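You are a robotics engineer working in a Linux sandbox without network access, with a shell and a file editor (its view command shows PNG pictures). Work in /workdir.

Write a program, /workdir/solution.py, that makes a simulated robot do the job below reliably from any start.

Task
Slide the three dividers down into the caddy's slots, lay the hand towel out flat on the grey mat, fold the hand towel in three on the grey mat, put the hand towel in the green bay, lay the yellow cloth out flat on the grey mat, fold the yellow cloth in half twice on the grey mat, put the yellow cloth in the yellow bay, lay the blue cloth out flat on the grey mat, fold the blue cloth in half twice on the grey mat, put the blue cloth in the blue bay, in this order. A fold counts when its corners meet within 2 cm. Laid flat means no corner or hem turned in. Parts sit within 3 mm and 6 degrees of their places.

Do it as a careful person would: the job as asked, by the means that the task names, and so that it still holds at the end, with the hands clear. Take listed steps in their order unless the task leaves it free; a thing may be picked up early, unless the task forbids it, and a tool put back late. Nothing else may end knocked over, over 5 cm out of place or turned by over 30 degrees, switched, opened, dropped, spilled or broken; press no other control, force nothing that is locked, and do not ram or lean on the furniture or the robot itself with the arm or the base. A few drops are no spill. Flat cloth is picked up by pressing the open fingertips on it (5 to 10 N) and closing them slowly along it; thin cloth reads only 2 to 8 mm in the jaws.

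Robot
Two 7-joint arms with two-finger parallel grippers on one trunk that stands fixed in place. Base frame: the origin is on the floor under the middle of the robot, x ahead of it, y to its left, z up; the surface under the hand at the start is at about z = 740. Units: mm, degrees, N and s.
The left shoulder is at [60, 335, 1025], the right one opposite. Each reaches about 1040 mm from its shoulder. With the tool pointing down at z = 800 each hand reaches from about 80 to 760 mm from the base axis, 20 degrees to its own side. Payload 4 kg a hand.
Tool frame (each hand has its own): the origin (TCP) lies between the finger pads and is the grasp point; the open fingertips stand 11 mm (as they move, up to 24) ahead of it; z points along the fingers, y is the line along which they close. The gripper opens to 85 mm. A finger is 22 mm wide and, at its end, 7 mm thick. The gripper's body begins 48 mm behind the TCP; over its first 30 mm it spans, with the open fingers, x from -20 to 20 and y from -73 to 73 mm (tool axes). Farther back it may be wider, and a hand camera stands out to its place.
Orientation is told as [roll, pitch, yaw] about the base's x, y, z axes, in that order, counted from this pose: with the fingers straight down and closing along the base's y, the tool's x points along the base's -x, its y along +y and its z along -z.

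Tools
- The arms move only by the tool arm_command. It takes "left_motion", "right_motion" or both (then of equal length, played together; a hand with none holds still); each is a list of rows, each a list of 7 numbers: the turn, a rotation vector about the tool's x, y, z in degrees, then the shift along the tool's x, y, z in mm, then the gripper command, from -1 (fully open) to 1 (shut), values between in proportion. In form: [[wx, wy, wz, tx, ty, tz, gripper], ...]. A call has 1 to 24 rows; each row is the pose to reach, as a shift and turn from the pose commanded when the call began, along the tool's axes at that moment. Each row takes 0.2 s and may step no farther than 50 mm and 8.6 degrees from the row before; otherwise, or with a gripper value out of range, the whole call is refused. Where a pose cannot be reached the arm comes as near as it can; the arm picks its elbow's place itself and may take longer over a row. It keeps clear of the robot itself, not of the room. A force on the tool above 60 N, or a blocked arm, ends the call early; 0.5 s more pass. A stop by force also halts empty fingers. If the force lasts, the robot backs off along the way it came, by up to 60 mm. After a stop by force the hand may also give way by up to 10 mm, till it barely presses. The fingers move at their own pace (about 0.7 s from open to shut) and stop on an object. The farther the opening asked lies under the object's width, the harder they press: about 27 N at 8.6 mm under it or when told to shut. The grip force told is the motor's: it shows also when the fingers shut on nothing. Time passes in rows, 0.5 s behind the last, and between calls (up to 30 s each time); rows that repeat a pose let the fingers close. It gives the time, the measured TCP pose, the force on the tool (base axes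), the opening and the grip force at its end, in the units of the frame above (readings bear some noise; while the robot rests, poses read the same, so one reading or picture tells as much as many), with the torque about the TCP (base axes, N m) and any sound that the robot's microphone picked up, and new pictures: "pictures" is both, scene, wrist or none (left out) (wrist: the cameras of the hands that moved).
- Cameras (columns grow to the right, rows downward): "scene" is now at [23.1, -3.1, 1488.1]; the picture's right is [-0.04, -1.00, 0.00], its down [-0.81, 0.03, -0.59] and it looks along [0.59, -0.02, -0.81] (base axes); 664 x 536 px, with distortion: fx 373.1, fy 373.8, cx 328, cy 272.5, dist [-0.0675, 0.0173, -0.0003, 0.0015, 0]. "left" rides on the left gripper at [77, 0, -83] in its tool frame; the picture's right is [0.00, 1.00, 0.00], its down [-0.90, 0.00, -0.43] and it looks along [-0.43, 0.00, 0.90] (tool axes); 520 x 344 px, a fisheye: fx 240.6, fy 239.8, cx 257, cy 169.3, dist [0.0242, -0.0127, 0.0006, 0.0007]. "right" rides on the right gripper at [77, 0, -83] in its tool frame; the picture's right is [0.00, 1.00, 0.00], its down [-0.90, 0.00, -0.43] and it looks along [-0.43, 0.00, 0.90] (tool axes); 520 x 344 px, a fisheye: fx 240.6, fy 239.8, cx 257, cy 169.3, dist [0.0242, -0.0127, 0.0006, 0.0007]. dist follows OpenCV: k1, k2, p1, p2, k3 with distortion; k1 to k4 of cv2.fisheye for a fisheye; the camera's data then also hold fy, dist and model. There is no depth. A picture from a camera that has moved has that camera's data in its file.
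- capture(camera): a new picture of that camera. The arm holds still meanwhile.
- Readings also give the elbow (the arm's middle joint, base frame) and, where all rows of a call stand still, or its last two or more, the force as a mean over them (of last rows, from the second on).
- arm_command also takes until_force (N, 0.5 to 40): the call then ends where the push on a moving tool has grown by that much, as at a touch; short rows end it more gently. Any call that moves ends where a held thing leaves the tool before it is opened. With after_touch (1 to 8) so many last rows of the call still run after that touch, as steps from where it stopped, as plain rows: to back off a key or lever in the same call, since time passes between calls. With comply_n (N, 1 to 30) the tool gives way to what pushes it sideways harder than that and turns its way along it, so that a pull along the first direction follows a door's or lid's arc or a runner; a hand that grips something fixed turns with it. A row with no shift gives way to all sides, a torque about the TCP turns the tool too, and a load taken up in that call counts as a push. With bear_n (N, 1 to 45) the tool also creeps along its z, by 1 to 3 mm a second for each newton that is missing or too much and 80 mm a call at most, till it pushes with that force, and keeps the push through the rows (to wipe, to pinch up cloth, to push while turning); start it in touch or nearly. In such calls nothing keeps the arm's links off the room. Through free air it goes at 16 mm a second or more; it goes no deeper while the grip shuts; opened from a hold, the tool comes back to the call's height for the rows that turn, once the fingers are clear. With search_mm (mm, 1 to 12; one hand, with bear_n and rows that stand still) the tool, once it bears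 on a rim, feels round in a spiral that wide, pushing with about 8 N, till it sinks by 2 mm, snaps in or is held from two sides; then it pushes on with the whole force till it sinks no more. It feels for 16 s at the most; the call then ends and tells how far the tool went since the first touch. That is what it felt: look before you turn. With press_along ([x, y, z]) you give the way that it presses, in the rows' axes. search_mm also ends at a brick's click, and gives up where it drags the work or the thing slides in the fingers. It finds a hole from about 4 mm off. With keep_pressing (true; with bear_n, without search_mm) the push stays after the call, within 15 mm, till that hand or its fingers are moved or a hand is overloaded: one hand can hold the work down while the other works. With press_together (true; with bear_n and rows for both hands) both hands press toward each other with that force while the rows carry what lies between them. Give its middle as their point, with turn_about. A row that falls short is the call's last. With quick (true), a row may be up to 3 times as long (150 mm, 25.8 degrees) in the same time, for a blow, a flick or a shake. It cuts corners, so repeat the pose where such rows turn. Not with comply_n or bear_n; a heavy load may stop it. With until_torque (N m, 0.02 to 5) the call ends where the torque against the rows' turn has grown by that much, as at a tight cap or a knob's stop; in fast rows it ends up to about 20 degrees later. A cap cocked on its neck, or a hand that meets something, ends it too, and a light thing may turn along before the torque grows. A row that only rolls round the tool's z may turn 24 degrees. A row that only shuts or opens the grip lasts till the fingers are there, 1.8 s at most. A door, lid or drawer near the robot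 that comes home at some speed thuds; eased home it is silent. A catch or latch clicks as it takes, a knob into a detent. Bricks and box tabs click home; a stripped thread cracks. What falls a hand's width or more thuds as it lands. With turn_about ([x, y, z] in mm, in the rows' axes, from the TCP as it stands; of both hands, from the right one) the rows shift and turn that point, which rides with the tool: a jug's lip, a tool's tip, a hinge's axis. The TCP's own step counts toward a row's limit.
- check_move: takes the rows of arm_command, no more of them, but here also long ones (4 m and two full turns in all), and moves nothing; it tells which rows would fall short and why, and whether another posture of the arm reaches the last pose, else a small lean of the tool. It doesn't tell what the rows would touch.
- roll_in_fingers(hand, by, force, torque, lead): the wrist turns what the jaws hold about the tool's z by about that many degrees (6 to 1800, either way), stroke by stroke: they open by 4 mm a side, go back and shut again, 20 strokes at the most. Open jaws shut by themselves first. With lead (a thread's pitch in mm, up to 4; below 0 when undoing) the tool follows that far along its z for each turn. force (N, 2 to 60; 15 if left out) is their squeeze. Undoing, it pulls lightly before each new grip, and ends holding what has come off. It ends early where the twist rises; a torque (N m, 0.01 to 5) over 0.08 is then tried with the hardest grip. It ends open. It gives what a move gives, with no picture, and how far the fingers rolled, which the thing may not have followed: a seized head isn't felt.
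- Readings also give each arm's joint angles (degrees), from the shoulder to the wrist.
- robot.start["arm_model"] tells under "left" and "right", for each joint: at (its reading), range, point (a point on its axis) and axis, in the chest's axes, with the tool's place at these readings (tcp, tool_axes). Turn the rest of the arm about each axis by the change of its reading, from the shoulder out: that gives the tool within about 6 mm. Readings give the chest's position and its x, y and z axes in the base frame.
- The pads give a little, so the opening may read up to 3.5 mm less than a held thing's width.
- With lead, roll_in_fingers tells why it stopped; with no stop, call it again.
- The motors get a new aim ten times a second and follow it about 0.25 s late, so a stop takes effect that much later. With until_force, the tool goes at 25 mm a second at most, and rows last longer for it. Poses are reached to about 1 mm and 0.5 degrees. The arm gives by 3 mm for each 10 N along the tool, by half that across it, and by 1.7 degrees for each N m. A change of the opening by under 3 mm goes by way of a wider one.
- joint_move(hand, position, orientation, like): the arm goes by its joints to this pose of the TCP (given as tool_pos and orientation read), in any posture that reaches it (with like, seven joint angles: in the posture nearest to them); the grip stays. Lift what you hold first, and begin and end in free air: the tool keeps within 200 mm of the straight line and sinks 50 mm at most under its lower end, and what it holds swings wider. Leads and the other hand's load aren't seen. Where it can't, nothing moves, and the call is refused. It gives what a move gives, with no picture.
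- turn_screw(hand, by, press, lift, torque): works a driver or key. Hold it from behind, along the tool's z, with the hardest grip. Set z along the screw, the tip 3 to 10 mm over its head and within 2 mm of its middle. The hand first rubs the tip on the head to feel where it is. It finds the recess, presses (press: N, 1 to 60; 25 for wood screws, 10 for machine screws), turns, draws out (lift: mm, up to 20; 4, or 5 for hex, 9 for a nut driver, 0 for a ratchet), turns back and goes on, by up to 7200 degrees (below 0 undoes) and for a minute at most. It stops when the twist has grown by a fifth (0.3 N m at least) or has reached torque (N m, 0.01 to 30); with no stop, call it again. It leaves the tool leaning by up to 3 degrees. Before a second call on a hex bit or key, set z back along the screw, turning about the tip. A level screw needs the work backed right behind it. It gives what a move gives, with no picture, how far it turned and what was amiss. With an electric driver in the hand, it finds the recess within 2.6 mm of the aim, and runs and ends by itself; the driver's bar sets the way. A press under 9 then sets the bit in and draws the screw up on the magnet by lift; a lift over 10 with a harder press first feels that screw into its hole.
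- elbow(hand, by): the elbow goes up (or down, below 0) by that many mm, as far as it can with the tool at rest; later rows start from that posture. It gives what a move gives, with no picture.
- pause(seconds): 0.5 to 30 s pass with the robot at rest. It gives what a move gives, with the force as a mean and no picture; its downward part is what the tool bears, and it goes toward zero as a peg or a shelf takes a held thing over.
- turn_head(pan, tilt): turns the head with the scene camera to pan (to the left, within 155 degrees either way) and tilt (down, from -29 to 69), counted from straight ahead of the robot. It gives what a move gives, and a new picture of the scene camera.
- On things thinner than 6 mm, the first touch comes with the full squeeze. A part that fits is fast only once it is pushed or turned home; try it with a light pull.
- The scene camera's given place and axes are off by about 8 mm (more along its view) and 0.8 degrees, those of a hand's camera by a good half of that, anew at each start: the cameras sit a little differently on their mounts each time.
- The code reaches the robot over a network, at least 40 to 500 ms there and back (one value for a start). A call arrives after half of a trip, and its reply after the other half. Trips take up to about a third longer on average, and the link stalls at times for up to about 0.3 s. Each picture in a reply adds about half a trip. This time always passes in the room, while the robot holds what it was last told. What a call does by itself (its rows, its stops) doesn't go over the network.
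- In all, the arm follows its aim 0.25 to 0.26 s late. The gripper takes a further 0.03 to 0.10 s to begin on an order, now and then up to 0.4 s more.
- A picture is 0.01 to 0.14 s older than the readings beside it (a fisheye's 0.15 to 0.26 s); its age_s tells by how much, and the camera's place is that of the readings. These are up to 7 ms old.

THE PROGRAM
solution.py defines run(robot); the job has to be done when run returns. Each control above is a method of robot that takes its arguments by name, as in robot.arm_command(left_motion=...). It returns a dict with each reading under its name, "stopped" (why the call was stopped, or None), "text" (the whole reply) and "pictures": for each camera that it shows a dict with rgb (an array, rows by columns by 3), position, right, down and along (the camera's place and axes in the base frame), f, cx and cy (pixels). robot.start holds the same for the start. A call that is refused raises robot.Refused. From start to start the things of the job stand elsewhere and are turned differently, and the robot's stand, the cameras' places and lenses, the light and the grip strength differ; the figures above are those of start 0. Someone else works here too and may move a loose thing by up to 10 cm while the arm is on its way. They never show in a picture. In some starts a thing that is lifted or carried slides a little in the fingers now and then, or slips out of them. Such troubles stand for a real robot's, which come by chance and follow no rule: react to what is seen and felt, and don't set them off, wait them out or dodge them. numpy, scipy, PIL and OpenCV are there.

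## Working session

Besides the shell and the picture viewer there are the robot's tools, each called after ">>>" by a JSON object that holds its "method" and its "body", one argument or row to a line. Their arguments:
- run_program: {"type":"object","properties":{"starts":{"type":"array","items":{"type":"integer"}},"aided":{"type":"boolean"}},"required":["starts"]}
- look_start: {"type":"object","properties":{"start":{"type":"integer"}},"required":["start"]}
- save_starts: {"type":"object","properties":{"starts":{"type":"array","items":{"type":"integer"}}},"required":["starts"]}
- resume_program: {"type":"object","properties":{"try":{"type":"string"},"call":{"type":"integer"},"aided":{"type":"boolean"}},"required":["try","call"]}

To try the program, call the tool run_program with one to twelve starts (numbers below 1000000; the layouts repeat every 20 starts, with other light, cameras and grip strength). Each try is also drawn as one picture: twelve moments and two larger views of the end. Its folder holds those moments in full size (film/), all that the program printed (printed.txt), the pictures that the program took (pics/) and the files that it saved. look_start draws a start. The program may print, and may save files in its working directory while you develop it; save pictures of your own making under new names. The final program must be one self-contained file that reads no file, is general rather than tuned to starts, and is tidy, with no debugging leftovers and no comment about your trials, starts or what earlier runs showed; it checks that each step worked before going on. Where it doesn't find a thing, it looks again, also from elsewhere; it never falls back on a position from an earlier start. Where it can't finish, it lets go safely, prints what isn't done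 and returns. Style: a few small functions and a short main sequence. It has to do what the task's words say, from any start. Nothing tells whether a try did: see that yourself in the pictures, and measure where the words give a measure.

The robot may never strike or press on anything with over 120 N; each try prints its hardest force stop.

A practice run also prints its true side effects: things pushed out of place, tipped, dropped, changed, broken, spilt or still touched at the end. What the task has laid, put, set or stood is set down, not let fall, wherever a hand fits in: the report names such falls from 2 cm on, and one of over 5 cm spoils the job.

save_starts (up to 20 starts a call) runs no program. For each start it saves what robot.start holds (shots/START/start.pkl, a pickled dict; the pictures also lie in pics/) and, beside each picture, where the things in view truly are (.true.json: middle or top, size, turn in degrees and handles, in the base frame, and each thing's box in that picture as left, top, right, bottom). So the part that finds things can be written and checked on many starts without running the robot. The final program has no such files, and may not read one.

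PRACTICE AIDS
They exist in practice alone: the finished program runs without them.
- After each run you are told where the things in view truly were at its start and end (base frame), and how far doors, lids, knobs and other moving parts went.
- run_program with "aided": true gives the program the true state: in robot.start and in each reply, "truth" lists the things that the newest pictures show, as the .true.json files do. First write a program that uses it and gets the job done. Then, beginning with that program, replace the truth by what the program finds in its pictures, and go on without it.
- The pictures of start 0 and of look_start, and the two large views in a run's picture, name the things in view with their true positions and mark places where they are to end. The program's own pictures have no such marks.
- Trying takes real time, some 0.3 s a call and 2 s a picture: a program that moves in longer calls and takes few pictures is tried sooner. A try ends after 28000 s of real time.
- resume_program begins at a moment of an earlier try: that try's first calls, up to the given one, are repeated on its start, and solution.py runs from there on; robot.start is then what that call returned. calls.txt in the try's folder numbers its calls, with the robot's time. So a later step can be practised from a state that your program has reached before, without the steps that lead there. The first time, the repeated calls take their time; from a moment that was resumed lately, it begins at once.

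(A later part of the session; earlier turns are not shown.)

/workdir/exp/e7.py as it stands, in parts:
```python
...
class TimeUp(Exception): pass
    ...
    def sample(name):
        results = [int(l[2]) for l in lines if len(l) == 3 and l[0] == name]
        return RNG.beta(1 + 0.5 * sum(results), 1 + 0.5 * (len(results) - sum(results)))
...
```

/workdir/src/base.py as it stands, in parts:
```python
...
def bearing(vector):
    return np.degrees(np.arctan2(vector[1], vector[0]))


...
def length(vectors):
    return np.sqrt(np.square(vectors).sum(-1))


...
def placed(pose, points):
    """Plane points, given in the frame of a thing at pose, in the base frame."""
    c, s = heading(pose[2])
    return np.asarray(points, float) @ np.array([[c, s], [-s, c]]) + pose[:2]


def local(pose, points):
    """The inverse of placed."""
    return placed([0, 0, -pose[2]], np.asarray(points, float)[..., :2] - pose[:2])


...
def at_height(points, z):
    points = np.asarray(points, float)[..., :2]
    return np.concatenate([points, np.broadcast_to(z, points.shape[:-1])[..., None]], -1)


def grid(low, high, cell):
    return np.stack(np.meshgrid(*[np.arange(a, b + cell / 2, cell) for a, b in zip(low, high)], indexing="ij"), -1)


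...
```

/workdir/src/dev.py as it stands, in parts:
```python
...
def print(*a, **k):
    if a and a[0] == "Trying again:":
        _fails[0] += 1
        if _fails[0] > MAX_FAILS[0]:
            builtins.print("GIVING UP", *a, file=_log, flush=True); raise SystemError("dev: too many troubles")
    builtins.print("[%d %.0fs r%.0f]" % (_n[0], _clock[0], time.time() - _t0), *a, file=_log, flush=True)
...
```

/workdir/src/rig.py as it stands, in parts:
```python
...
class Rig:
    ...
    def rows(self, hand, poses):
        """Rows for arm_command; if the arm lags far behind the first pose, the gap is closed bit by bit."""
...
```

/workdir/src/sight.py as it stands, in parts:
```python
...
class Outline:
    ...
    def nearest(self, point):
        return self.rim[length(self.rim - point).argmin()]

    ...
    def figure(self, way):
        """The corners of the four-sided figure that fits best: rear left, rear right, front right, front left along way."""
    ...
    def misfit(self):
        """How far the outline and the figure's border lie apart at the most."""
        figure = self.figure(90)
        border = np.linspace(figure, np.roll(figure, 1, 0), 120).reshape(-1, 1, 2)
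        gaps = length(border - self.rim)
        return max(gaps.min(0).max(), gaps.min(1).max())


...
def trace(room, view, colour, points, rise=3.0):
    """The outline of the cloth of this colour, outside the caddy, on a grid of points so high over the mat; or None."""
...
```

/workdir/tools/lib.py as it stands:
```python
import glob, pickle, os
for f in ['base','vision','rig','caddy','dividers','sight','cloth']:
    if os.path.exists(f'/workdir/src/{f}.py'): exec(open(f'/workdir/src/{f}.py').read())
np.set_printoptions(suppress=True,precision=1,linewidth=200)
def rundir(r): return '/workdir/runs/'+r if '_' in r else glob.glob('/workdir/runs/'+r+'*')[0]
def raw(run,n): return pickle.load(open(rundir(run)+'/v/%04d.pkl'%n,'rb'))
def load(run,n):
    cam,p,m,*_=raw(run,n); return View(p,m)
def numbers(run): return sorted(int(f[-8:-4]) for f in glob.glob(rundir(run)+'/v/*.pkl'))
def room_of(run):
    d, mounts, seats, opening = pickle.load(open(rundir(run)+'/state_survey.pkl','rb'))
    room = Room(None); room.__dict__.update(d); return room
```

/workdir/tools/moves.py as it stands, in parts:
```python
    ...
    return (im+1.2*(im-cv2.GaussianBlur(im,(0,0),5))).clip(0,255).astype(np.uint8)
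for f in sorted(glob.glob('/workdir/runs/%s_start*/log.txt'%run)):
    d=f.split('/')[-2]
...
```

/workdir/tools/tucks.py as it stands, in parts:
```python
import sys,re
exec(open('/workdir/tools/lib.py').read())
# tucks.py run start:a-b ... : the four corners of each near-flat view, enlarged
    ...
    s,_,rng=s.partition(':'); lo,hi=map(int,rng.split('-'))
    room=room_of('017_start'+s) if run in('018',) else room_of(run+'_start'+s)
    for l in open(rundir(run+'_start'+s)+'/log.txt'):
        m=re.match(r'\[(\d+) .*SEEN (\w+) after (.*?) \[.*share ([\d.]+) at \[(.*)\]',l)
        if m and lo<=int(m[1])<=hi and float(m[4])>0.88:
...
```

View /workdir/view/m.png

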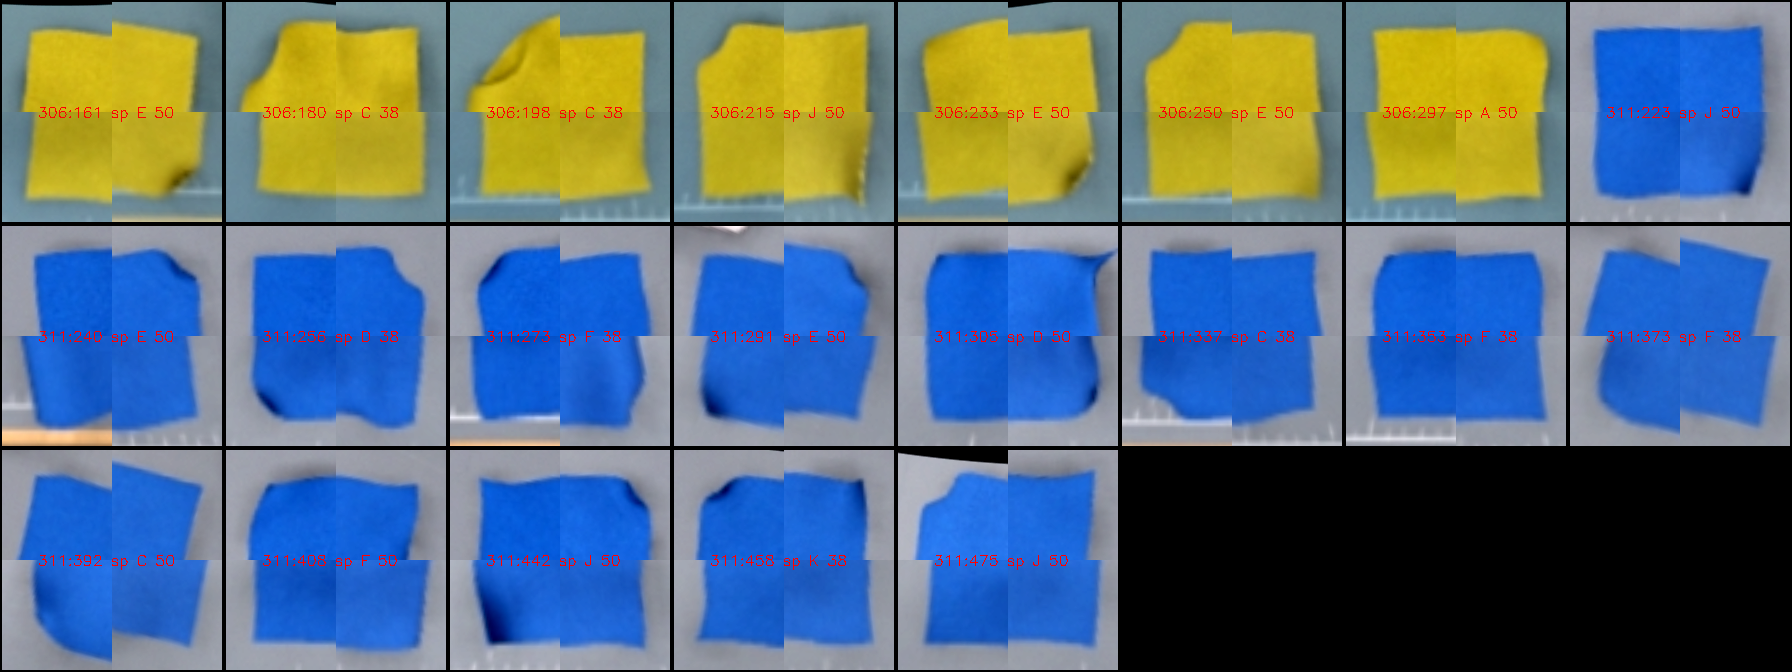

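```bash
cd /workdir && grep -n -i -A32 "def stroke\|def repair" exp/e4.py | head -90; grep -h -i "stroke\|repair" runs/015_start*/log.txt | cut -c1-170 | head -40
```

```text
130:def repair(room, outline, corner, kind):
131-    rig = room.rig
132-    way = bearing(corner - outline.figure(0).mean(0)); d = heading(way)
133-    depth = -local([*corner, way], outline.rim)[:, 0].max()
134-    print("REPAIR", kind, round(depth, 1))
135-    if kind == "part":          # both fingertips press just inside the flap and part, the inner one staying
136-        point = corner - (2 * depth + 16) * d
137-        hand, yaw = one_hand(room, [point], way); draw(outline, kind, [point])
138-        touch(room, {hand: aim_at(point, room.mat, yaw, way, -1.5)}, 3, 5); film(rig, [hand], "touch")
139-        gap = min(2 * depth + 25, 80)
140-        rig.grip([hand], gap, int(gap / 4), {hand: d * gap / 2}, bear_n=5); film(rig, [hand], "parted")
141-        rig.move({hand: shifted(rig.pose(hand), dz=60)}, 120)
142-    if kind == "roll":          # press on the tuck and draw it inward, then part the fingers to smooth it out
143-        point = corner - (depth + 6) * d
144-        hand, yaw = one_hand(room, [point], way); draw(outline, kind, [point])
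145-        touch(room, {hand: aim_at(point, room.mat, yaw)}, 3, 4); film(rig, [hand], "touch")
146-        rig.grip([hand], 3, 10, {hand: -d * (2 * depth + 10)}, bear_n=4); film(rig, [hand], "in")
147-        rig.grip([hand], 3, 10, {hand: d * (2 * depth + 10)}, bear_n=4); film(rig, [hand], "out")
148-        rig.move({hand: shifted(rig.pose(hand), dz=60)}, 120)
149-    if kind == "plough":        # one hand holds the middle down, the other strokes outward
150-        points = [corner - 190 * d, corner - (2 * depth + 18) * d]
151-        cost, aims = pair_aims(room, points, way); draw(outline, kind, points)
152-        mover = min(aims, key=lambda h: length(aims[h][:2] - corner)); anchor, = set(HANDS) - {mover}
153-        touch(room, aims, 3, 2)
154-        rig.move({anchor: shifted(rig.pose(anchor), dz=-3)}, 20)
155-        film(rig, [mover], "touch")
156-        rig.grip([mover], 3, 12, {mover: d * (2 * depth + 35)}, bear_n=1.5); film(rig, [mover], "stroked")
157-        print("after", rig.force(mover), rig.force(anchor))
158-        rig.move({hand: shifted(rig.pose(hand), dz=60) for hand in HANDS}, 120)
159-    return outline.rim
160-
161-def dev(robot):
162-    room = begin(robot); rig = room.rig; rng = np.random.default_rng(START + 15)
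[106 267s r521] REPAIR roll 7.5
[149 360s r698] REPAIR part 7.3
[181 359s r723] REPAIR roll 7.3
[194 377s r764] REPAIR roll 7.6
[207 395s r798] REPAIR plough 7.3
[216 412s r830] FILM stroked
[221 423s r845] REPAIR roll 7.9
```

```bash
cd /workdir && grep -H "ROUTE\|CLASH" runs/018_start*/log.txt | sed 's/runs.018_start//; s/.log.txt//; s/\.0//g; s/ r[0-9]*\]/]/' | awk '{ if ($4>8) print }' | cut -c1-250 | head -40; grep -H "STOP" runs/018_start*/log.txt | grep -v "left the tool" | sed 's/runs.018_start//; s/.log.txt//' | cut -c1-220
```

```text
301:[385 929s] ROUTE 10 [[413, 286, 859, 0, 10, 90], [370, -215, 965, 0, 0, -30]] {'left': [530, 221, 828, 13, 1, 89], 'right': [299, 218, 828, 13, 5, -84]}
302:[372 888s] CLASH 70 {'right': ([307, 292, 770, -4, 5, -4], [339, 153, 1072, 2, -2, 34]), 'left': ([500, 264, 774, 4, 2, 167], [471, 287, 1072, 1, -1, 225])}
303:[44 109s] CLASH 60 {'left': ([351, 220, 774, 4, 0, 165], [350, 281, 1060, 10, -0, 135]), 'right': ([490, 115, 772, 4, 0, -12], [469, 154, 1058, 3, 27, -45])}
303:[255 608s] ROUTE 16 [[618, 36, 973, 0, 10, 165], [380, -401, 1020, 0, 0, -110]] {'left': [753, -87, 826, -4, 18, -195], 'right': [613, -61, 823, -4, 32, -153]}
303:[256 617s] ROUTE 16 [[330, 560, 1020, 0, 0, 130], [380, -400, 1020, 0, 0, -110]] {'left': [753, -87, 826, -4, 18, -195], 'right': [613, -61, 823, -4, 32, -153]}
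303:[260 623s] ROUTE 16 [[623, 37, 973, -0, 10, 165], [380, -400, 1020, 0, -0, -110]] {'left': [752, -86, 826, -4, 18, -195], 'right': [612, -61, 823, -4, 32, -153]}
303:[261 632s] ROUTE 16 [[330, 560, 1020, -0, 0, 130], [380, -400, 1020, 0, -0, -110]] {'left': [752, -86, 826, -4, 18, -195], 'right': [612, -61, 823, -4, 32, -153]}
303:[265 638s] ROUTE 16 [[617, 33, 975, 0, 10, 165], [379, -400, 1021, -0, 0, -110]] {'left': [753, -87, 826, -4, 18, -196], 'right': [613, -61, 823, -4, 32, -154]}
303:[266 647s] ROUTE 16 [[329, 560, 1020, -0, -0, 130], [380, -400, 1021, -0, 0, -110]] {'left': [753, -87, 826, -4, 18, -196], 'right': [613, -61, 823, -4, 32, -154]}
303:[283 695s] ROUTE 9 [[385, 244, 1002, -0, -0, -180], [370, -215, 964, 0, 0, -30]] {'left': [358, 314, 827, 4, 0, -52], 'right': [387, 179, 827, 4, 0, -119]}
303:[285 707s] ROUTE 9 [[330, 560, 1020, -0, 0, 130], [380, -400, 1020, 0, 0, -110]] {'left': [358, 314, 827, 4, 0, -52], 'right': [387, 179, 827, 4, 0, -119]}
303:[404 1020s] ROUTE 11 [[403, 228, 857, 0, 10, 90], [370, -214, 965, -0, 0, -30]] {'left': [520, 163, 828, 13, 0, 86], 'right': [288, 164, 828, 13, 0, -84]}
303:[484 1200s] ROUTE 15 [[378, 203, 982, 0, 0, -180], [369, -216, 965, 0, 0, -30]] {'left': [392, 343, 827, 4, 0, 42], 'right': [385, 163, 827, -4, 0, -69]}
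303:[486 1211s] ROUTE 15 [[330, 560, 1020, 0, 0, 130], [380, -401, 1020, 0, 0, -110]] {'left': [392, 343, 827, 4, 0, 42], 'right': [385, 163, 827, -4, 0, -69]}
304:[27 77s] CLASH 9 {'left': ([411, 340, 1060, -0, 3, 86], [290, 178, 770, 0, 0, -180]), 'right': ([397, 100, 1060, 0, 4, -94], [520, 177, 770, 0, 0, -0])}
304:[96 258s] ROUTE 29 [[380, 248, 1004, -0, -0, -180], [370, -217, 963, -0, 0, -30]] {'left': [507, 189, 828, 4, -1, 157], 'right': [376, 305, 828, -4, -1, -39]}
304:[98 270s] ROUTE 22 [[330, 560, 1020, -0, 0, 130], [380, -401, 1020, 0, 0, -110]] {'left': [507, 189, 828, 4, -1, 157], 'right': [376, 305, 828, -4, -1, -39]}
304:[103 277s] ROUTE 33 [[372, 275, 965, 0, 10, 105], [372, -216, 965, 0, 0, -30]] {'left': [494, 195, 828, 4, -1, 159], 'right': [375, 304, 828, -4, -3, -39]}
304:[105 285s] ROUTE 23 [[330, 560, 1020, 0, 0, 130], [380, -401, 1020, 0, -0, -110]] {'left': [494, 195, 828, 4, -1, 159], 'right': [375, 304, 828, -4, -3, -39]}
304:[110 293s] ROUTE 33 [[374, 275, 967, 0, 10, 105], [368, -214, 967, -0, -0, -30]] {'left': [493, 195, 828, 4, -1, 159], 'right': [374, 305, 828, -4, -3, -40]}
304:[112 301s] ROUTE 24 [[331, 559, 1019, -0, 0, 130], [380, -400, 1021, -0, 0, -110]] {'left': [493, 195, 828, 4, -1, 159], 'right': [374, 305, 828, -4, -3, -40]}
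304:[117 310s] ROUTE 28 [[373, 276, 967, 0, 10, 105], [370, -216, 964, -0, -0, -30]] {'left': [506, 190, 828, 4, -1, 156], 'right': [375, 304, 828, -4, -2, -39]}
304:[119 320s] ROUTE 21 [[331, 559, 1021, 0, 0, 130], [380, -400, 1020, 0, 0, -110]] {'left': [506, 190, 828, 4, -1, 156], 'right': [375, 304, 828, -4, -2, -39]}
305:[390 990s] CLASH 103 {'left': ([426, 319, 1073, 0, 0, -101], [524, 124, 773, -28, -15, -180]), 'right': ([384, 119, 1072, -0, 0, -102], [316, 120, 770, -40, 18, -180])}
307:[87 230s] CLASH 65 {'left': ([517, 314, 774, 4, 7, 177], [474, 289, 1061, 0, 0, 225]), 'right': ([313, 317, 769, -1, 2, -3], [336, 151, 1061, 0, 0, 34])}
307:[266 667s] CLASH 59 {'right': ([312, 287, 770, -4, 4, -0], [337, 152, 1061, 0, 0, 34]), 'left': ([511, 270, 773, 4, 1, 171], [473, 288, 1061, 0, 0, 225])}
307:[406 993s] ROUTE 9 [[399, 160, 967, -0, 10, 165], [371, -214, 965, 0, -0, -30]] {'left': [566, 201, 829, 4, 4, 161], 'right': [408, 261, 829, -4, -6, -16]}
309:[233 625s] CLASH 107 {'left': ([411, 396, 1061, 0, -3, -93], [508, 221, 757, -45, -52, -180]), 'right': ([400, 206, 1060, 1, 3, -93], [318, 238, 770, 4, -8, -180])}
309:[283 757s] CLASH 38 {'right': ([333, 307, 771, -4, -1, 8], [359, 173, 1073, 3, -6, -326]), 'left': ([463, 304, 774, 4, -1, 158], [449, 265, 1073, 1, -0, 225])}
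311:[40 107s] ROUTE 10 [[381, 299, 1004, 0, 0, 180], [371, -213, 961, 0, -0, -30]] {'left': [502, 485, 827, 4, 3, -156], 'right': [330, 369, 827, -4, -8, -326]}
311:[311 748s] CLASH 72 {'left': ([504, 318, 775, 4, 6, -180], [473, 288, 1072, 0, 0, -135]), 'right': ([303, 317, 770, -2, 4, 0], [337, 152, 1072, 0, 0, -326])}
311:[317 761s] ROUTE 15 [[409, 304, 970, -0, 10, 90], [373, -216, 964, 0, 0, -30]] {'left': [503, 328, 829, 4, 4, -174], 'right': [310, 336, 829, -3, 3, -3]}
311:[379 918s] CLASH 57 {'left': ([558, 220, 773, 4, 2, 167], [473, 288, 1060, 0, 0, 225]), 'right': ([358, 266, 768, -4, 2, -13], [337, 152, 1060, 0, 0, 34])}
311:[381 921s] ROUTE 10 [[558, 219, 847, 4, 2, 168], [356, 267, 852, -4, 2, -13]] {'left': [330, 560, 1020, 0, 0, 130], 'right': [380, -400, 1020, 0, 0, -110]}
312:[411 1022s] ROUTE 15 [[382, 236, 1003, 0, 0, 180], [370, -216, 964, 0, 0, -30]] {'left': [439, 203, 827, 4, -1, -141], 'right': [323, 148, 827, -4, -1, -16]}
312:[413 1035s] ROUTE 9 [[330, 560, 1020, 0, 0, 130], [380, -400, 1020, -0, 0, -110]] {'left': [439, 203, 827, 4, -1, -141], 'right': [323, 148, 827, -4, -1, -16]}
302:[104 252s r730] STOP stopped in row 8 (right hand): the arm was blocked (forearm on the robot's body); the commanded pose is now the measured one
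305:[121 314s r879] STOP stopped in row 7 (right hand): the arm was blocked (forearm on the robot's body); the commanded pose is now the measured one
305:[122 315s r887] STOP stopped in row 2 (right hand): the arm was blocked (forearm on the robot's body); the commanded pose is now the measured one
311:[110 266s r732] STOP stopped in row 7 (right hand): the arm was blocked (forearm on the robot's body); the commanded pose is now the measured one
311:[111 266s r738] STOP stopped in row 2 (right hand): the arm was blocked (forearm on the robot's body); the commanded pose is now the measured one
311:[112 267s r745] STOP stopped in row 2 (right hand): the arm was blocked (forearm on the robot's body); the commanded pose is now the measured one
311:[113 270s r761] STOP stopped in row 3 (right hand): the arm was blocked (forearm on the robot's body); the commanded pose is now the measured one
312:[538 1349s r3364] STOP stopped in row 3 (right hand): the force on the tool passed its limit at 60 N (the readings are from after the stop); the commanded pose is now the measured one
```

```bash
cd /workdir && for a in 302:102,103,104,105 311:108,109,110,113,114 312:535,536,537,538,539; do s=${a%%:*}; for n in $(echo ${a##*:} | tr , ' '); do grep "^$n " runs/018_start$s/spy.txt | sed 's/arm_command//; s/_motion//g' | cut -c1-420; done; echo; done; grep -n "^\[5[23]" runs/018_start312/log.txt | cut -c1-200; ls runs/018_start312
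```

```text
102  {'right': 6, 'left': 6, 'until_force': 5} 248.3 ([528.1, 192.9, 767.7], [13.0, 2.6, 86.8], [0.2, -0.5, 0.3], 53.2, 0.1, [8.4, 51.8, -8.6, 82.8, 2.1, 58.1, 77.8]) ([294.0, 190.2, 767.3], [13.1, 2.1, -86.4], [0.0, -0.5, 0.2], 53.1, 0.9, [83.8, 50.2, 20.5, 88.8, -7.4, 36.0, 27.7]) stopped in row 6 (right hand): the force on the tool changed by as much as was asked; the commanded pose now lies on the row's line, as 
103  {'right': 4, 'left': 4, 'bear_n': 10} 249.6 ([528.9, 192.8, 766.2], [12.3, 2.5, 86.8], [1.6, 1.1, 8.6], 54.2, 2.3, [8.5, 51.6, -8.5, 83.3, 2.2, 57.1, 77.6]) ([293.9, 190.5, 766.5], [12.8, 2.4, -86.3], [-4.0, -2.1, 9.2], 54.1, 2.7, [83.3, 50.1, 20.0, 89.1, -7.5, 35.6, 28.1]) None
104  {'right': 12, 'left': 12, 'bear_n': 10} 251.7 ([520.1, 193.5, 769.7], [24.9, 2.2, 86.5], [-1.0, -0.5, 3.3], 13.8, 6.1, [8.2, 59.1, -9.1, 69.3, 1.3, 76.1, 78.8]) ([317.7, 188.6, 770.4], [24.9, 3.4, -87.8], [-1.0, 0.5, 2.0], 13.5, 4.6, [94.2, 52.6, 31.4, 93.4, -3.2, 27.9, 17.9]) stopped in row 8 (right hand): the arm was blocked (forearm on the robot's body); the commanded pose is now the measured one
105  {'right': 4, 'left': 4, 'bear_n': 10} 253.1 ([516.2, 193.5, 770.3], [24.6, 2.3, 86.5], [2.7, -0.2, 11.7], 9.5, 28.2, [8.1, 58.4, -9.3, 70.9, 1.3, 74.9, 78.7]) ([321.1, 192.3, 771.4], [25.0, 3.6, -87.4], [-1.2, -1.2, 11.7], 6.8, 25.0, [93.5, 52.7, 31.0, 92.8, -3.0, 27.9, 18.5]) None

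108  {'right': 6, 'left': 6, 'until_force': 5} 262.4 ([523.4, 193.6, 769.4], [12.4, 2.3, 91.3], [-0.8, 0.8, 1.1], 42.0, 0.0, [16.2, 50.0, 5.8, 85.4, -11.3, 56.9, 84.2]) ([291.8, 188.0, 768.1], [12.3, 2.0, -89.9], [-0.6, -1.0, 1.9], 41.8, 0.8, [80.6, 49.7, 15.1, 88.0, -0.8, 37.4, 19.2]) stopped in row 6 (right hand): the force on the tool changed by as much as was asked; the commanded pose now lies on the row's line, 
109  {'right': 4, 'left': 4, 'bear_n': 10} 263.8 ([523.7, 193.6, 766.8], [11.8, 2.3, 91.3], [0.5, 0.4, 8.5], 42.3, 1.6, [16.3, 49.9, 5.7, 86.1, -11.3, 55.7, 84.1]) ([291.9, 188.1, 767.3], [12.1, 2.0, -89.8], [-2.2, -2.7, 9.8], 41.8, 1.0, [80.3, 49.8, 14.8, 87.9, -0.8, 37.5, 19.4]) None
110  {'right': 10, 'left': 10, 'bear_n': 10} 265.6 ([519.0, 192.0, 769.1], [24.8, 2.1, 91.3], [-1.5, -0.4, 5.3], 9.1, 10.4, [14.0, 58.0, 4.4, 71.0, -11.0, 75.5, 83.3]) ([299.8, 189.5, 771.2], [25.0, 2.8, -90.2], [0.4, -0.7, 3.7], 9.3, 8.4, [94.1, 52.0, 27.4, 92.3, 5.0, 31.0, 7.1]) stopped in row 7 (right hand): the arm was blocked (forearm on the robot's body); the commanded pose is now the measured one
113  {'right': 3, 'left': 3} 269.8 ([517.2, 191.7, 784.5], [25.8, 2.3, 91.3], [-0.7, -0.3, 0.7], 6.8, 27.3, [13.6, 57.2, 3.7, 70.0, -10.6, 78.2, 82.9]) ([322.8, 186.0, 795.8], [27.0, 4.7, -93.9], [1.9, -1.0, 0.9], 4.9, 32.8, [94.2, 50.5, 30.0, 92.1, 5.7, 32.1, 4.4]) stopped in row 3 (right hand): the arm was blocked (forearm on the robot's body); the commanded pose is now the measured one

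535  {'left': 6, 'right': 6, 'until_force': 5} 1341.5 ([417.5, 253.2, 761.0], [-3.5, -23.9, -86.6], [-0.4, -0.1, 1.3], 72.2, 0.1, [-13.9, 41.5, -8.4, 121.0, -39.3, 29.1, -48.9]) ([423.2, 141.5, 760.0], [-3.8, 7.9, -86.9], [0.4, -0.1, 0.5], 72.6, 0.4, [47.6, 54.1, -0.7, 76.8, -10.6, 46.7, 52.5]) stopped in row 6 (left hand): the force on the tool changed by as much as was asked; the commanded pose now lies on the row'
536  {'left': 4, 'right': 4, 'bear_n': 16} 1342.9 ([421.7, 252.5, 757.9], [-2.2, -23.8, -87.2], [3.9, 2.0, 12.6], 73.8, 5.8, [-14.5, 41.9, -9.5, 121.3, -40.3, 27.1, -47.5]) ([427.5, 142.9, 756.7], [-3.3, 7.8, -87.1], [2.5, -2.8, 13.5], 74.1, 6.2, [47.7, 54.6, -0.5, 76.3, -10.3, 46.3, 52.1]) None
537  {'left': 17, 'right': 17, 'bear_n': 16} 1347.3 ([395.4, 252.9, 766.8], [-20.0, -24.2, -87.1], [9.0, 0.3, 15.2], 2.3, 42.8, [-6.5, 46.1, 0.0, 108.6, -27.6, 51.7, -59.8]) ([402.4, 142.8, 767.4], [-19.6, 8.0, -86.6], [6.5, -0.4, 15.9], 11.0, 42.6, [41.2, 60.9, -6.9, 63.2, -13.9, 66.5, 56.4]) None
538  {'left': 3, 'right': 3} 1348.7 ([387.5, 252.2, 772.4], [-21.3, -24.2, -86.7], [-0.6, -0.3, 0.1], 2.3, 42.6, [-6.2, 45.6, 0.3, 109.0, -27.2, 53.0, -60.4]) ([393.0, 140.4, 770.3], [-20.8, 7.7, -86.6], [0.0, 1.2, 0.4], 5.9, 20.6, [41.2, 60.5, -7.3, 64.0, -14.1, 67.1, 56.3]) stopped in row 3 (right hand): the force on the tool passed its limit at 60 N (the readings are from after the stop); the commanded pose is now

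120:[524 1317s r3302] PINCH S sp 48 4.5 10 20 up {'left': ([419.0, 245.0, -5.0, -97.0], 3.4), 'right': ([407.0, 143.0, -5.0, -97.0], 2.2)}
121:[527 1319s r3310] CLASH -4 {'left': ([428.0, 252.0, 776.0, -21.0, -19.0, -97.0], [436.0, 249.0, 778.0, -28.0, -21.0, -90.0]), 'right': ([413.0, 136.0, 773.0, -21.0, 13.0, -97.0], [435.0, 133.0, 77
122:[532 1332s r3335] SEEN blue after S sp 48 4.5 10 20 up [129.7 110.  129.6 129.6] misfit 9.9 share 0.261 at [387. 189.]
123:[532 1332s r3335] MOVED blue S sp 48 4.5 10 20 up off [-23.  -1.]
124:[538 1349s r3364] STOP stopped in row 3 (right hand): the force on the tool passed its limit at 60 N (the readings are from after the stop); the commanded pose is now the measured one
125:[538 1349s r3364] PINCH S sp 64 5 16 20 up {'left': ([380.0, 242.0, -4.0, -87.0], 2.3), 'right': ([386.0, 142.0, -4.0, -87.0], 5.9)}
bandit.txt
calls.txt
film
film.png
log.txt
o
pics
printed.txt
solution.py
spy.txt
v
```

```bash
cd /workdir && grep -H "REPAIR" runs/015_start*/log.txt | cut -c1-100; grep -n -A8 "^def film\|^def touch" exp/e4.py; s=$(grep -l "plough" runs/015_start*/log.txt | head -1); awk '/REPAIR/{f=1} f' $s | cut -c1-150 | head -40; cat tools/pm.py
```

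```text
runs/015_start205/log.txt:[106 267s r521] REPAIR roll 7.5
runs/015_start205/log.txt:[149 360s r698] REPAIR part 7.3
runs/015_start206/log.txt:[181 359s r723] REPAIR roll 7.3
runs/015_start206/log.txt:[194 377s r764] REPAIR roll 7.6
runs/015_start206/log.txt:[207 395s r798] REPAIR plough 7.3
runs/015_start206/log.txt:[221 423s r845] REPAIR roll 7.9
7:def film(rig, hands, tag):
8-    if STYLE.get("film"):
9-        for hand in hands: rig.picture(hand)
10-        print("FILM", tag)
11-def pinch(room, aims, jaw=None, force=10):
12-    rig = room.rig; jaw = jaw or JAW
13-    poses = leaning(aims, room.mat, 20)[0]
14-    room.reach({hand: shifted(pose, dz=60) for hand, pose in poses.items()}, jaw)
15-    if rig.move({hand: shifted(pose, dz=24 + (jaw > 60) * -8) for hand, pose in poses.items()}, 120):
--
122:def touch(room, aims, opening, force):
123-    rig = room.rig
124-    poses = leaning(aims, room.mat, 20)[0]
125-    room.reach({hand: shifted(pose, dz=50) for hand, pose in poses.items()}, opening)
126-    rig.move({hand: shifted(pose, dz=14) for hand, pose in poses.items()}, 120)
127-    rig.move({hand: shifted(pose, dz=-1) for hand, pose in poses.items()}, 15, until_force=2)
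128-    rig.grip(poses, opening, rows=3, bear_n=force)
129-    print("TOUCH", {h: (round(fingertips(rig.pose(h))[2] - room.mat, 1), round(rig.force(h)[2], 1)) for h in poses})
130-def repair(room, outline, corner, kind):
[181 359s r723] REPAIR roll 7.3
[185 366s r734] TOUCH {'left': (np.float64(1.6), np.float64(3.5))}
[186 366s r736] FILM touch
[188 369s r745] FILM in
[190 372s r754] FILM out
[194 377s r764] FLAT? [-4.9 -2.8 -4.4 -2.9] 7.6 0.973
[194 377s r764] REPAIR roll 7.6
[198 385s r775] TOUCH {'left': (np.float64(1.5), np.float64(3.3))}
[199 385s r777] FILM touch
[201 388s r783] FILM in
[203 391s r791] FILM out
[207 395s r798] FLAT? [-4.8 -2.7 -5.6 -4.4] 7.4 0.968
[207 395s r798] REPAIR plough 7.3
[212 408s r816] TOUCH {'right': (np.float64(1.3), np.float64(1.6)), 'left': (np.float64(2.0), np.float64(1.8))}
[214 409s r819] FILM touch
[216 412s r830] FILM stroked
[216 412s r830] after [-0.6  0.2  1.1] [0.2 0.  5.6]
[221 423s r845] FLAT? [ -3.5  -1.2 -15.  -14.7] 8.1 0.937
[221 423s r845] REPAIR roll 7.9
[225 431s r856] TOUCH {'left': (np.float64(1.5), np.float64(3.2))}
[226 431s r857] FILM touch
[228 434s r866] FILM in
[230 437s r875] FILM out
[234 441s r883] FLAT? [ -6.4  -4.2 -10.8 -11.1] 6.7 0.941
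[234 441s r885] PLAN (np.float64(4.46), np.float64(3.2)) {'right': array([351.4, 313. , 741. ,  -4. ,   0. ,  -4.4]), 'left': array([ 559.3,  322.8,  
[240 455s r902] STOP stopped in row 3 (left hand): the held thing left the tool; the commanded pose is now the measured one
[240 455s r902] PINCH right tilt [-3.8 -7.9] shut 0.3 lifted 0.3
[240 455s r902] PINCH left tilt [4.  5.9] shut 5.3 lifted 0.2
[240 455s r902] trouble: the cloth is not in the fingers
[252 480s r945] FLAT? [-31.5  -0.7  -9.2  -7. ] 6.7 0.907
[252 480s r946] PLAN (np.float64(1.03), np.float64(1.1)) {'right': array([348.4, 109. , 741. ,   4. ,   0. ,  -2.3]), 'left': array([ 529.2,  101.9,  
[259 490s r966] FILM close 33
[262 492s r974] FILM close 20
[265 493s r981] FILM close 10
[268 495s r991] FILM close 0
[269 496s r995] PINCH right tilt [4. 0.] shut 2.2 lifted 3.0
[269 496s r995] PINCH left tilt [-4.  0.] shut 3.7 lifted 2.8
[271 501s r1012] taut 174 326.4823227814083 0
[273 509s r1037] RELEASE natural {'left': np.float64(1.0), 'right': np.float64(1.0)} {'left': 2.8, 'right': 2.9}
[276 511s r1046] FILM open 11
import sys, cv2, numpy as np, pickle, glob
# usage: pm.py cols scale crop|- run:n,n,a-b ...   -> view/m.png   (run like 010_207)
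cols, sc, crop = int(sys.argv[1]), float(sys.argv[2]), sys.argv[3]
ims=[]
for spec in sys.argv[4:]:
    r,ns=spec.split(':'); a,b=r.split('_'); run=glob.glob('/workdir/runs/%s_start%s*'%(a,b))[0]
    have=sorted(int(f[-8:-4]) for f in glob.glob(run+'/v/*.pkl')); want=[]
    for s in ns.split(','):
        if '-' in s: lo,hi=map(int,s.split('-')); want+=[n for n in have if lo<=n<=hi]
        else: want.append(int(s))
    for n in want:
        cam,p,*_=pickle.load(open(run+'/v/%04d.pkl'%n,'rb'))
        im=p['rgb'][:,:,::-1]
        if cam=='scene': im=im[60:404,0:520]
        if crop!='-': x0,y0,x1,y1=map(int,crop.split(',')); im=im[y0:y1,x0:x1]
        im=cv2.resize(im,None,fx=sc,fy=sc,interpolation=cv2.INTER_CUBIC if sc>1 else cv2.INTER_AREA).copy()
        cv2.putText(im,'%s:%d %s'%(b,n,cam[0]),(4,14),0,0.5,(0,0,255),1); ims.append(im)
H,W=ims[0].shape[:2]; rows=(len(ims)+cols-1)//cols
M=np.zeros((H*rows,W*cols,3),np.uint8)
for k,i in enumerate(ims): M[(k//cols)*H:(k//cols+1)*H,(k%cols)*W:(k%cols+1)*W]=i
cv2.imwrite('/workdir/view/m.png',M)
```

```bash
cd /workdir && python3 tools/pm.py 5 2 170,150,350,300 015_206:186,188,190,199,201,203,214,216,226,228,230,259,262,265,268 015_205:110-118,152-158
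```

```text
(no output)
```

View /workdir/view/m.png

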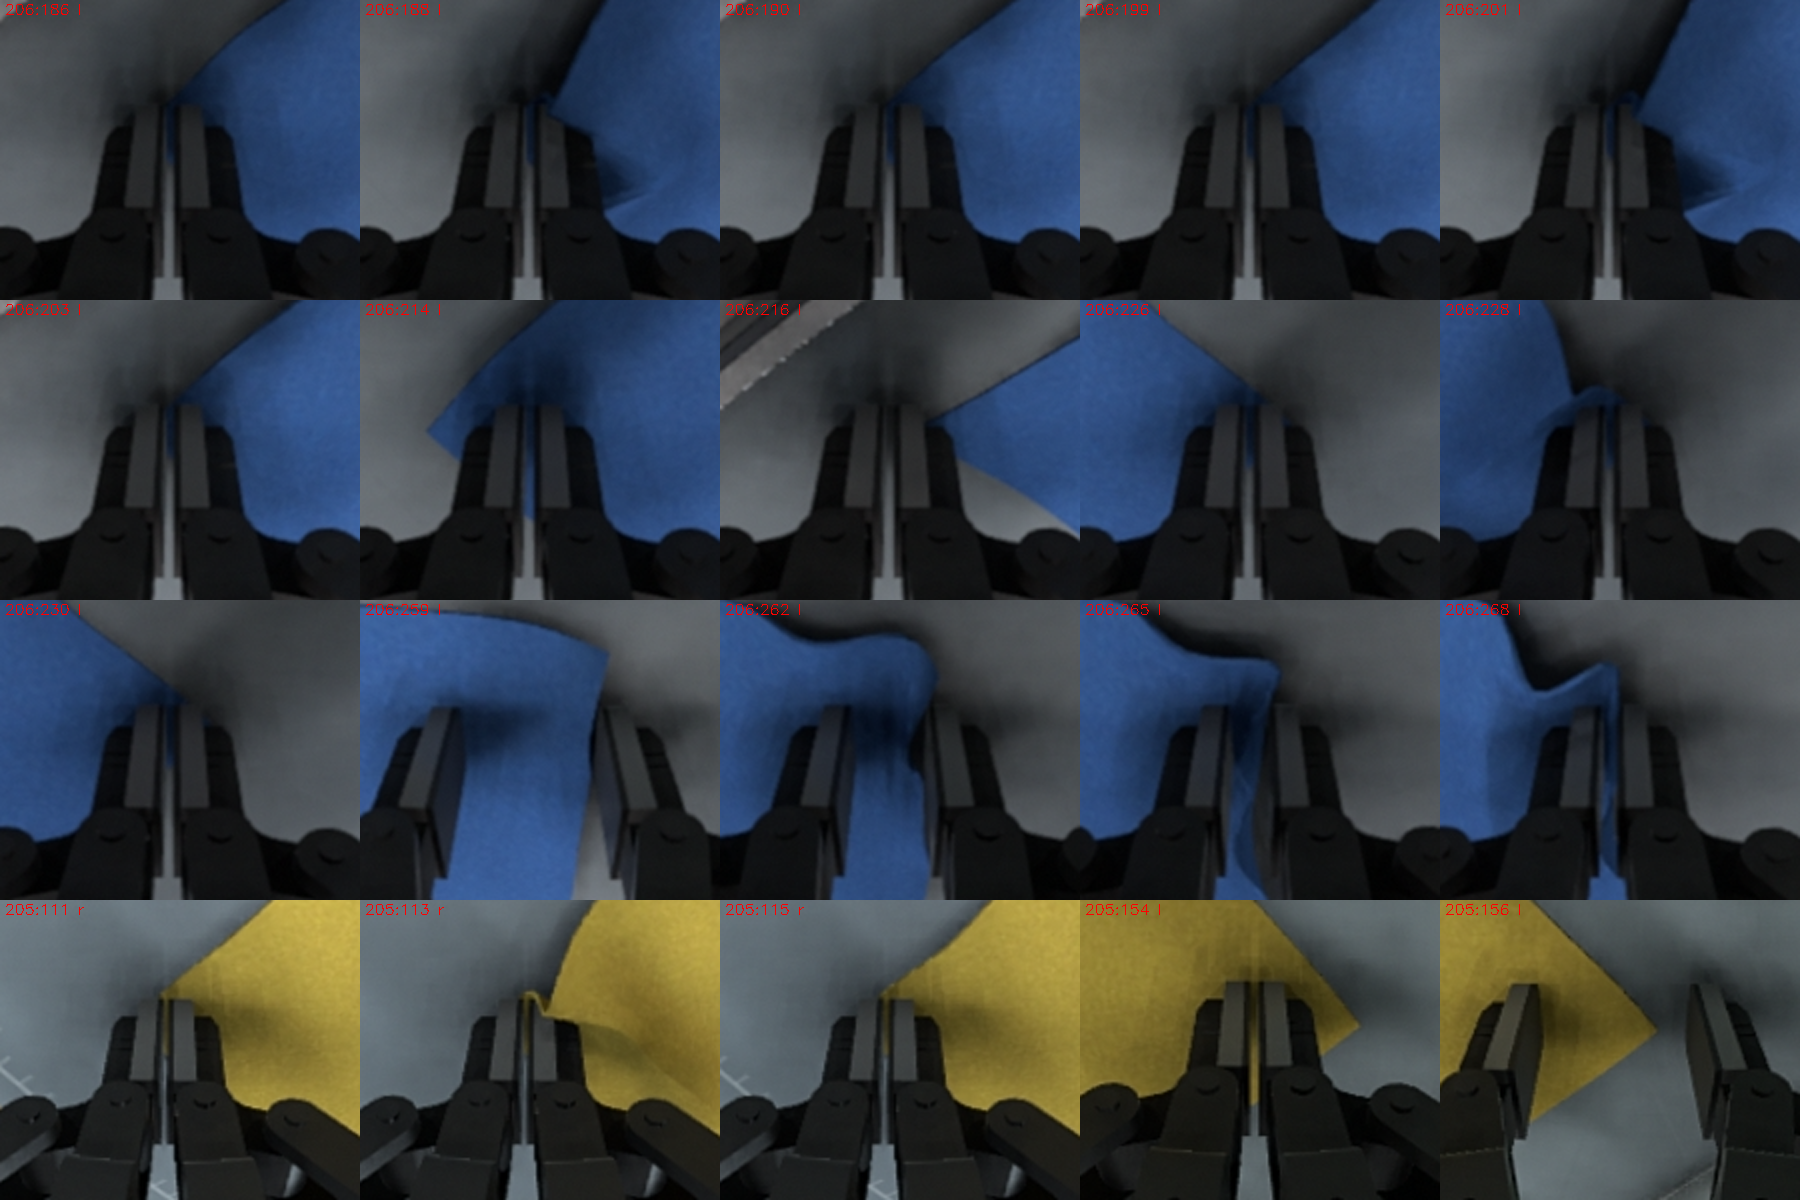

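```bash
cd /workdir && cat > tools/corners.py <<'EOF'
import sys,re
exec(open('/workdir/tools/lib.py').read())
def tips(o):
    f=o.figure(90); out=[]
    for k in range(4):
        lines=[]
        for nb in (f[k-1],f[(k+1)%4]):
            way=bearing(nb-f[k]); a,b=local([*f[k],way],o.rim).T
            side=(a>26)&(a<80)&(np.abs(b)<22)
            s,c=np.polyfit(a[side],b[side],1) if side.sum()>9 else (0,0)
            n=placed([0,0,way],(-s,1)); lines.append([*n,-c-n@f[k]])
        x=np.cross(*lines); out.append(x[:2]/x[2])
    return np.array(out)
cells=[]; rows=[]
for run in sys.argv[1:]:
  for d in sorted(glob.glob('/workdir/runs/%s_start*'%run)):
    s=d[-3:]; room=room_of('017_start'+s)
    for l in open(d+'/log.txt'):
        m=re.match(r'\[(\d+) .*SEEN (\w+) after (.*?) \[.*share ([\d.]+) at \[(.*)\]',l)
        if m and float(m[4])>0.945:
            v=load(run+'_start'+s,int(m[1])); mid=np.array(m[5].split(),float)
            o=trace(room,v,m[2],grid(mid-230,mid+230,1.0))
            t=tips(o); f=o.figure(90)
            miss=[length(o.nearest(c)-c) for c in t]; old=[length(o.nearest(c)-c) for c in f]
            rows.append((run,s,m[1],m[2],float(m[4]),o.misfit(),miss,old,length(t-np.roll(t,1,0))))
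            for c,mi,ol in zip(t,miss,old):
                way=bearing(c-o.middle)-45
                pts=placed([*c,way],grid((-48,-48),(10,10),58/79))
                im=v.sample(v.rgb,at_height(pts,743))[::-1,::-1,::-1].astype(np.float32)
                im=np.ascontiguousarray(np.clip((im-im.mean())*1.6+130,0,255).astype(np.uint8))
                cv2.putText(im,'%.1f %.0f'%(mi,ol),(16,74),0,0.42,(0,0,255) if m[2]!='blue' else (255,255,255),1)
                cells.append((mi,im,m[2]))
pickle.dump((cells,rows),open('/tmp/cells.pkl','wb'))
print(len(rows),np.histogram([c[0] for c in cells],np.arange(0,22))[0])
sel=sorted([c for c in cells if c[0]>3.2],key=lambda c:c[0]); ims=[c[1] for c in sel][:22*10]
ims+=[ims[0]*0]*(-len(ims)%22)
cv2.imwrite('/workdir/view/m.png',np.vstack([np.hstack(ims[i:i+22]) for i in range(0,len(ims),22)]))
EOF
python3 tools/corners.py 017 018
```

```text
Traceback (most recent call last):
  File "/workdir/tools/corners.py", line 23, in <module>
    t=tips(o); f=o.figure(90)
  File "/workdir/tools/corners.py", line 4, in tips
    f=o.figure(90); out=[]
      ^^^^^^^^
AttributeError: 'NoneType' object has no attribute 'figure'
```

View /workdir/view/m.png

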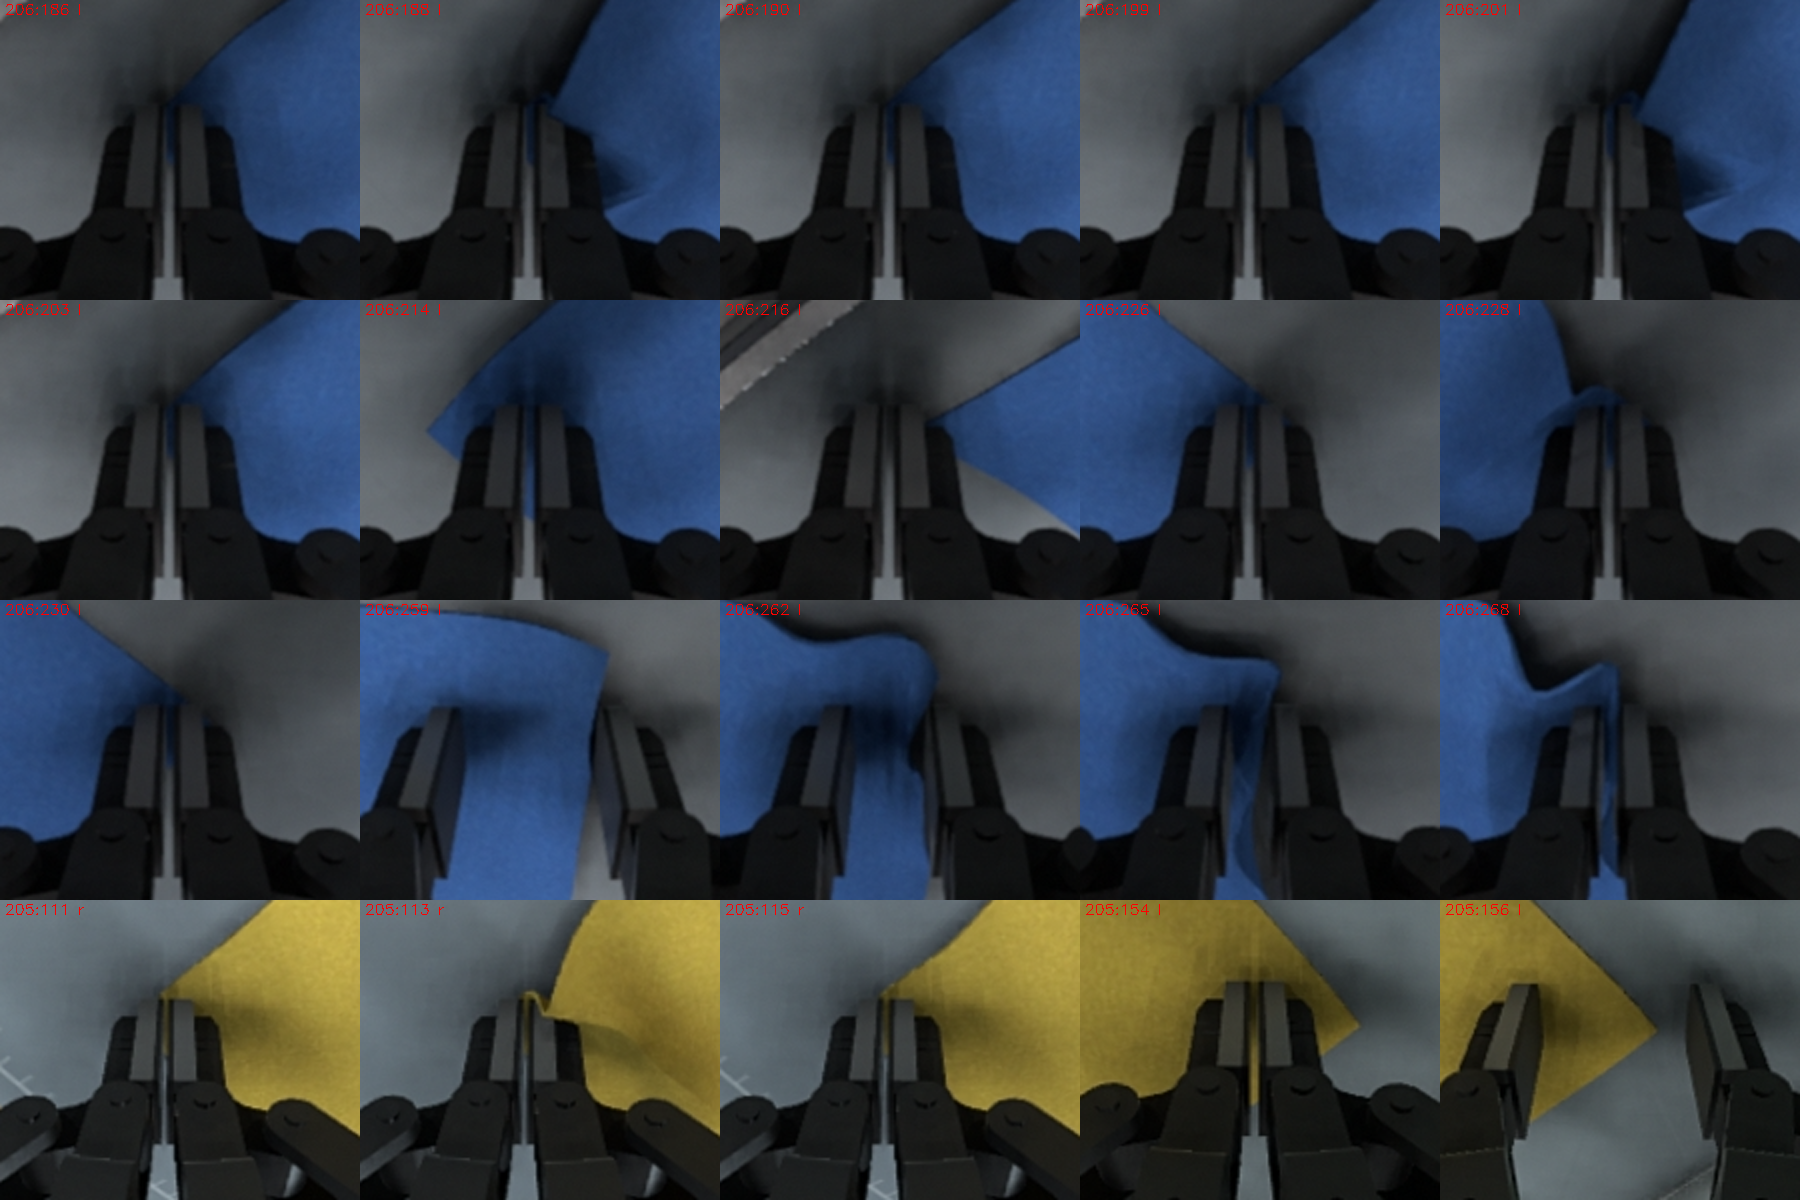

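```bash
cd /workdir && sed -i 's/            t=tips(o); f=o.figure(90)/            if o is None or o.area<0.9*SIZES[m[2]].prod(): continue\n            t=tips(o); f=o.figure(90)/' tools/corners.py && python3 tools/corners.py 017 018
```

```text
97 [62 86 61 53 36 22 15  7  8  5  6  1  4  3  4  1  2  5  2  3  0]
```

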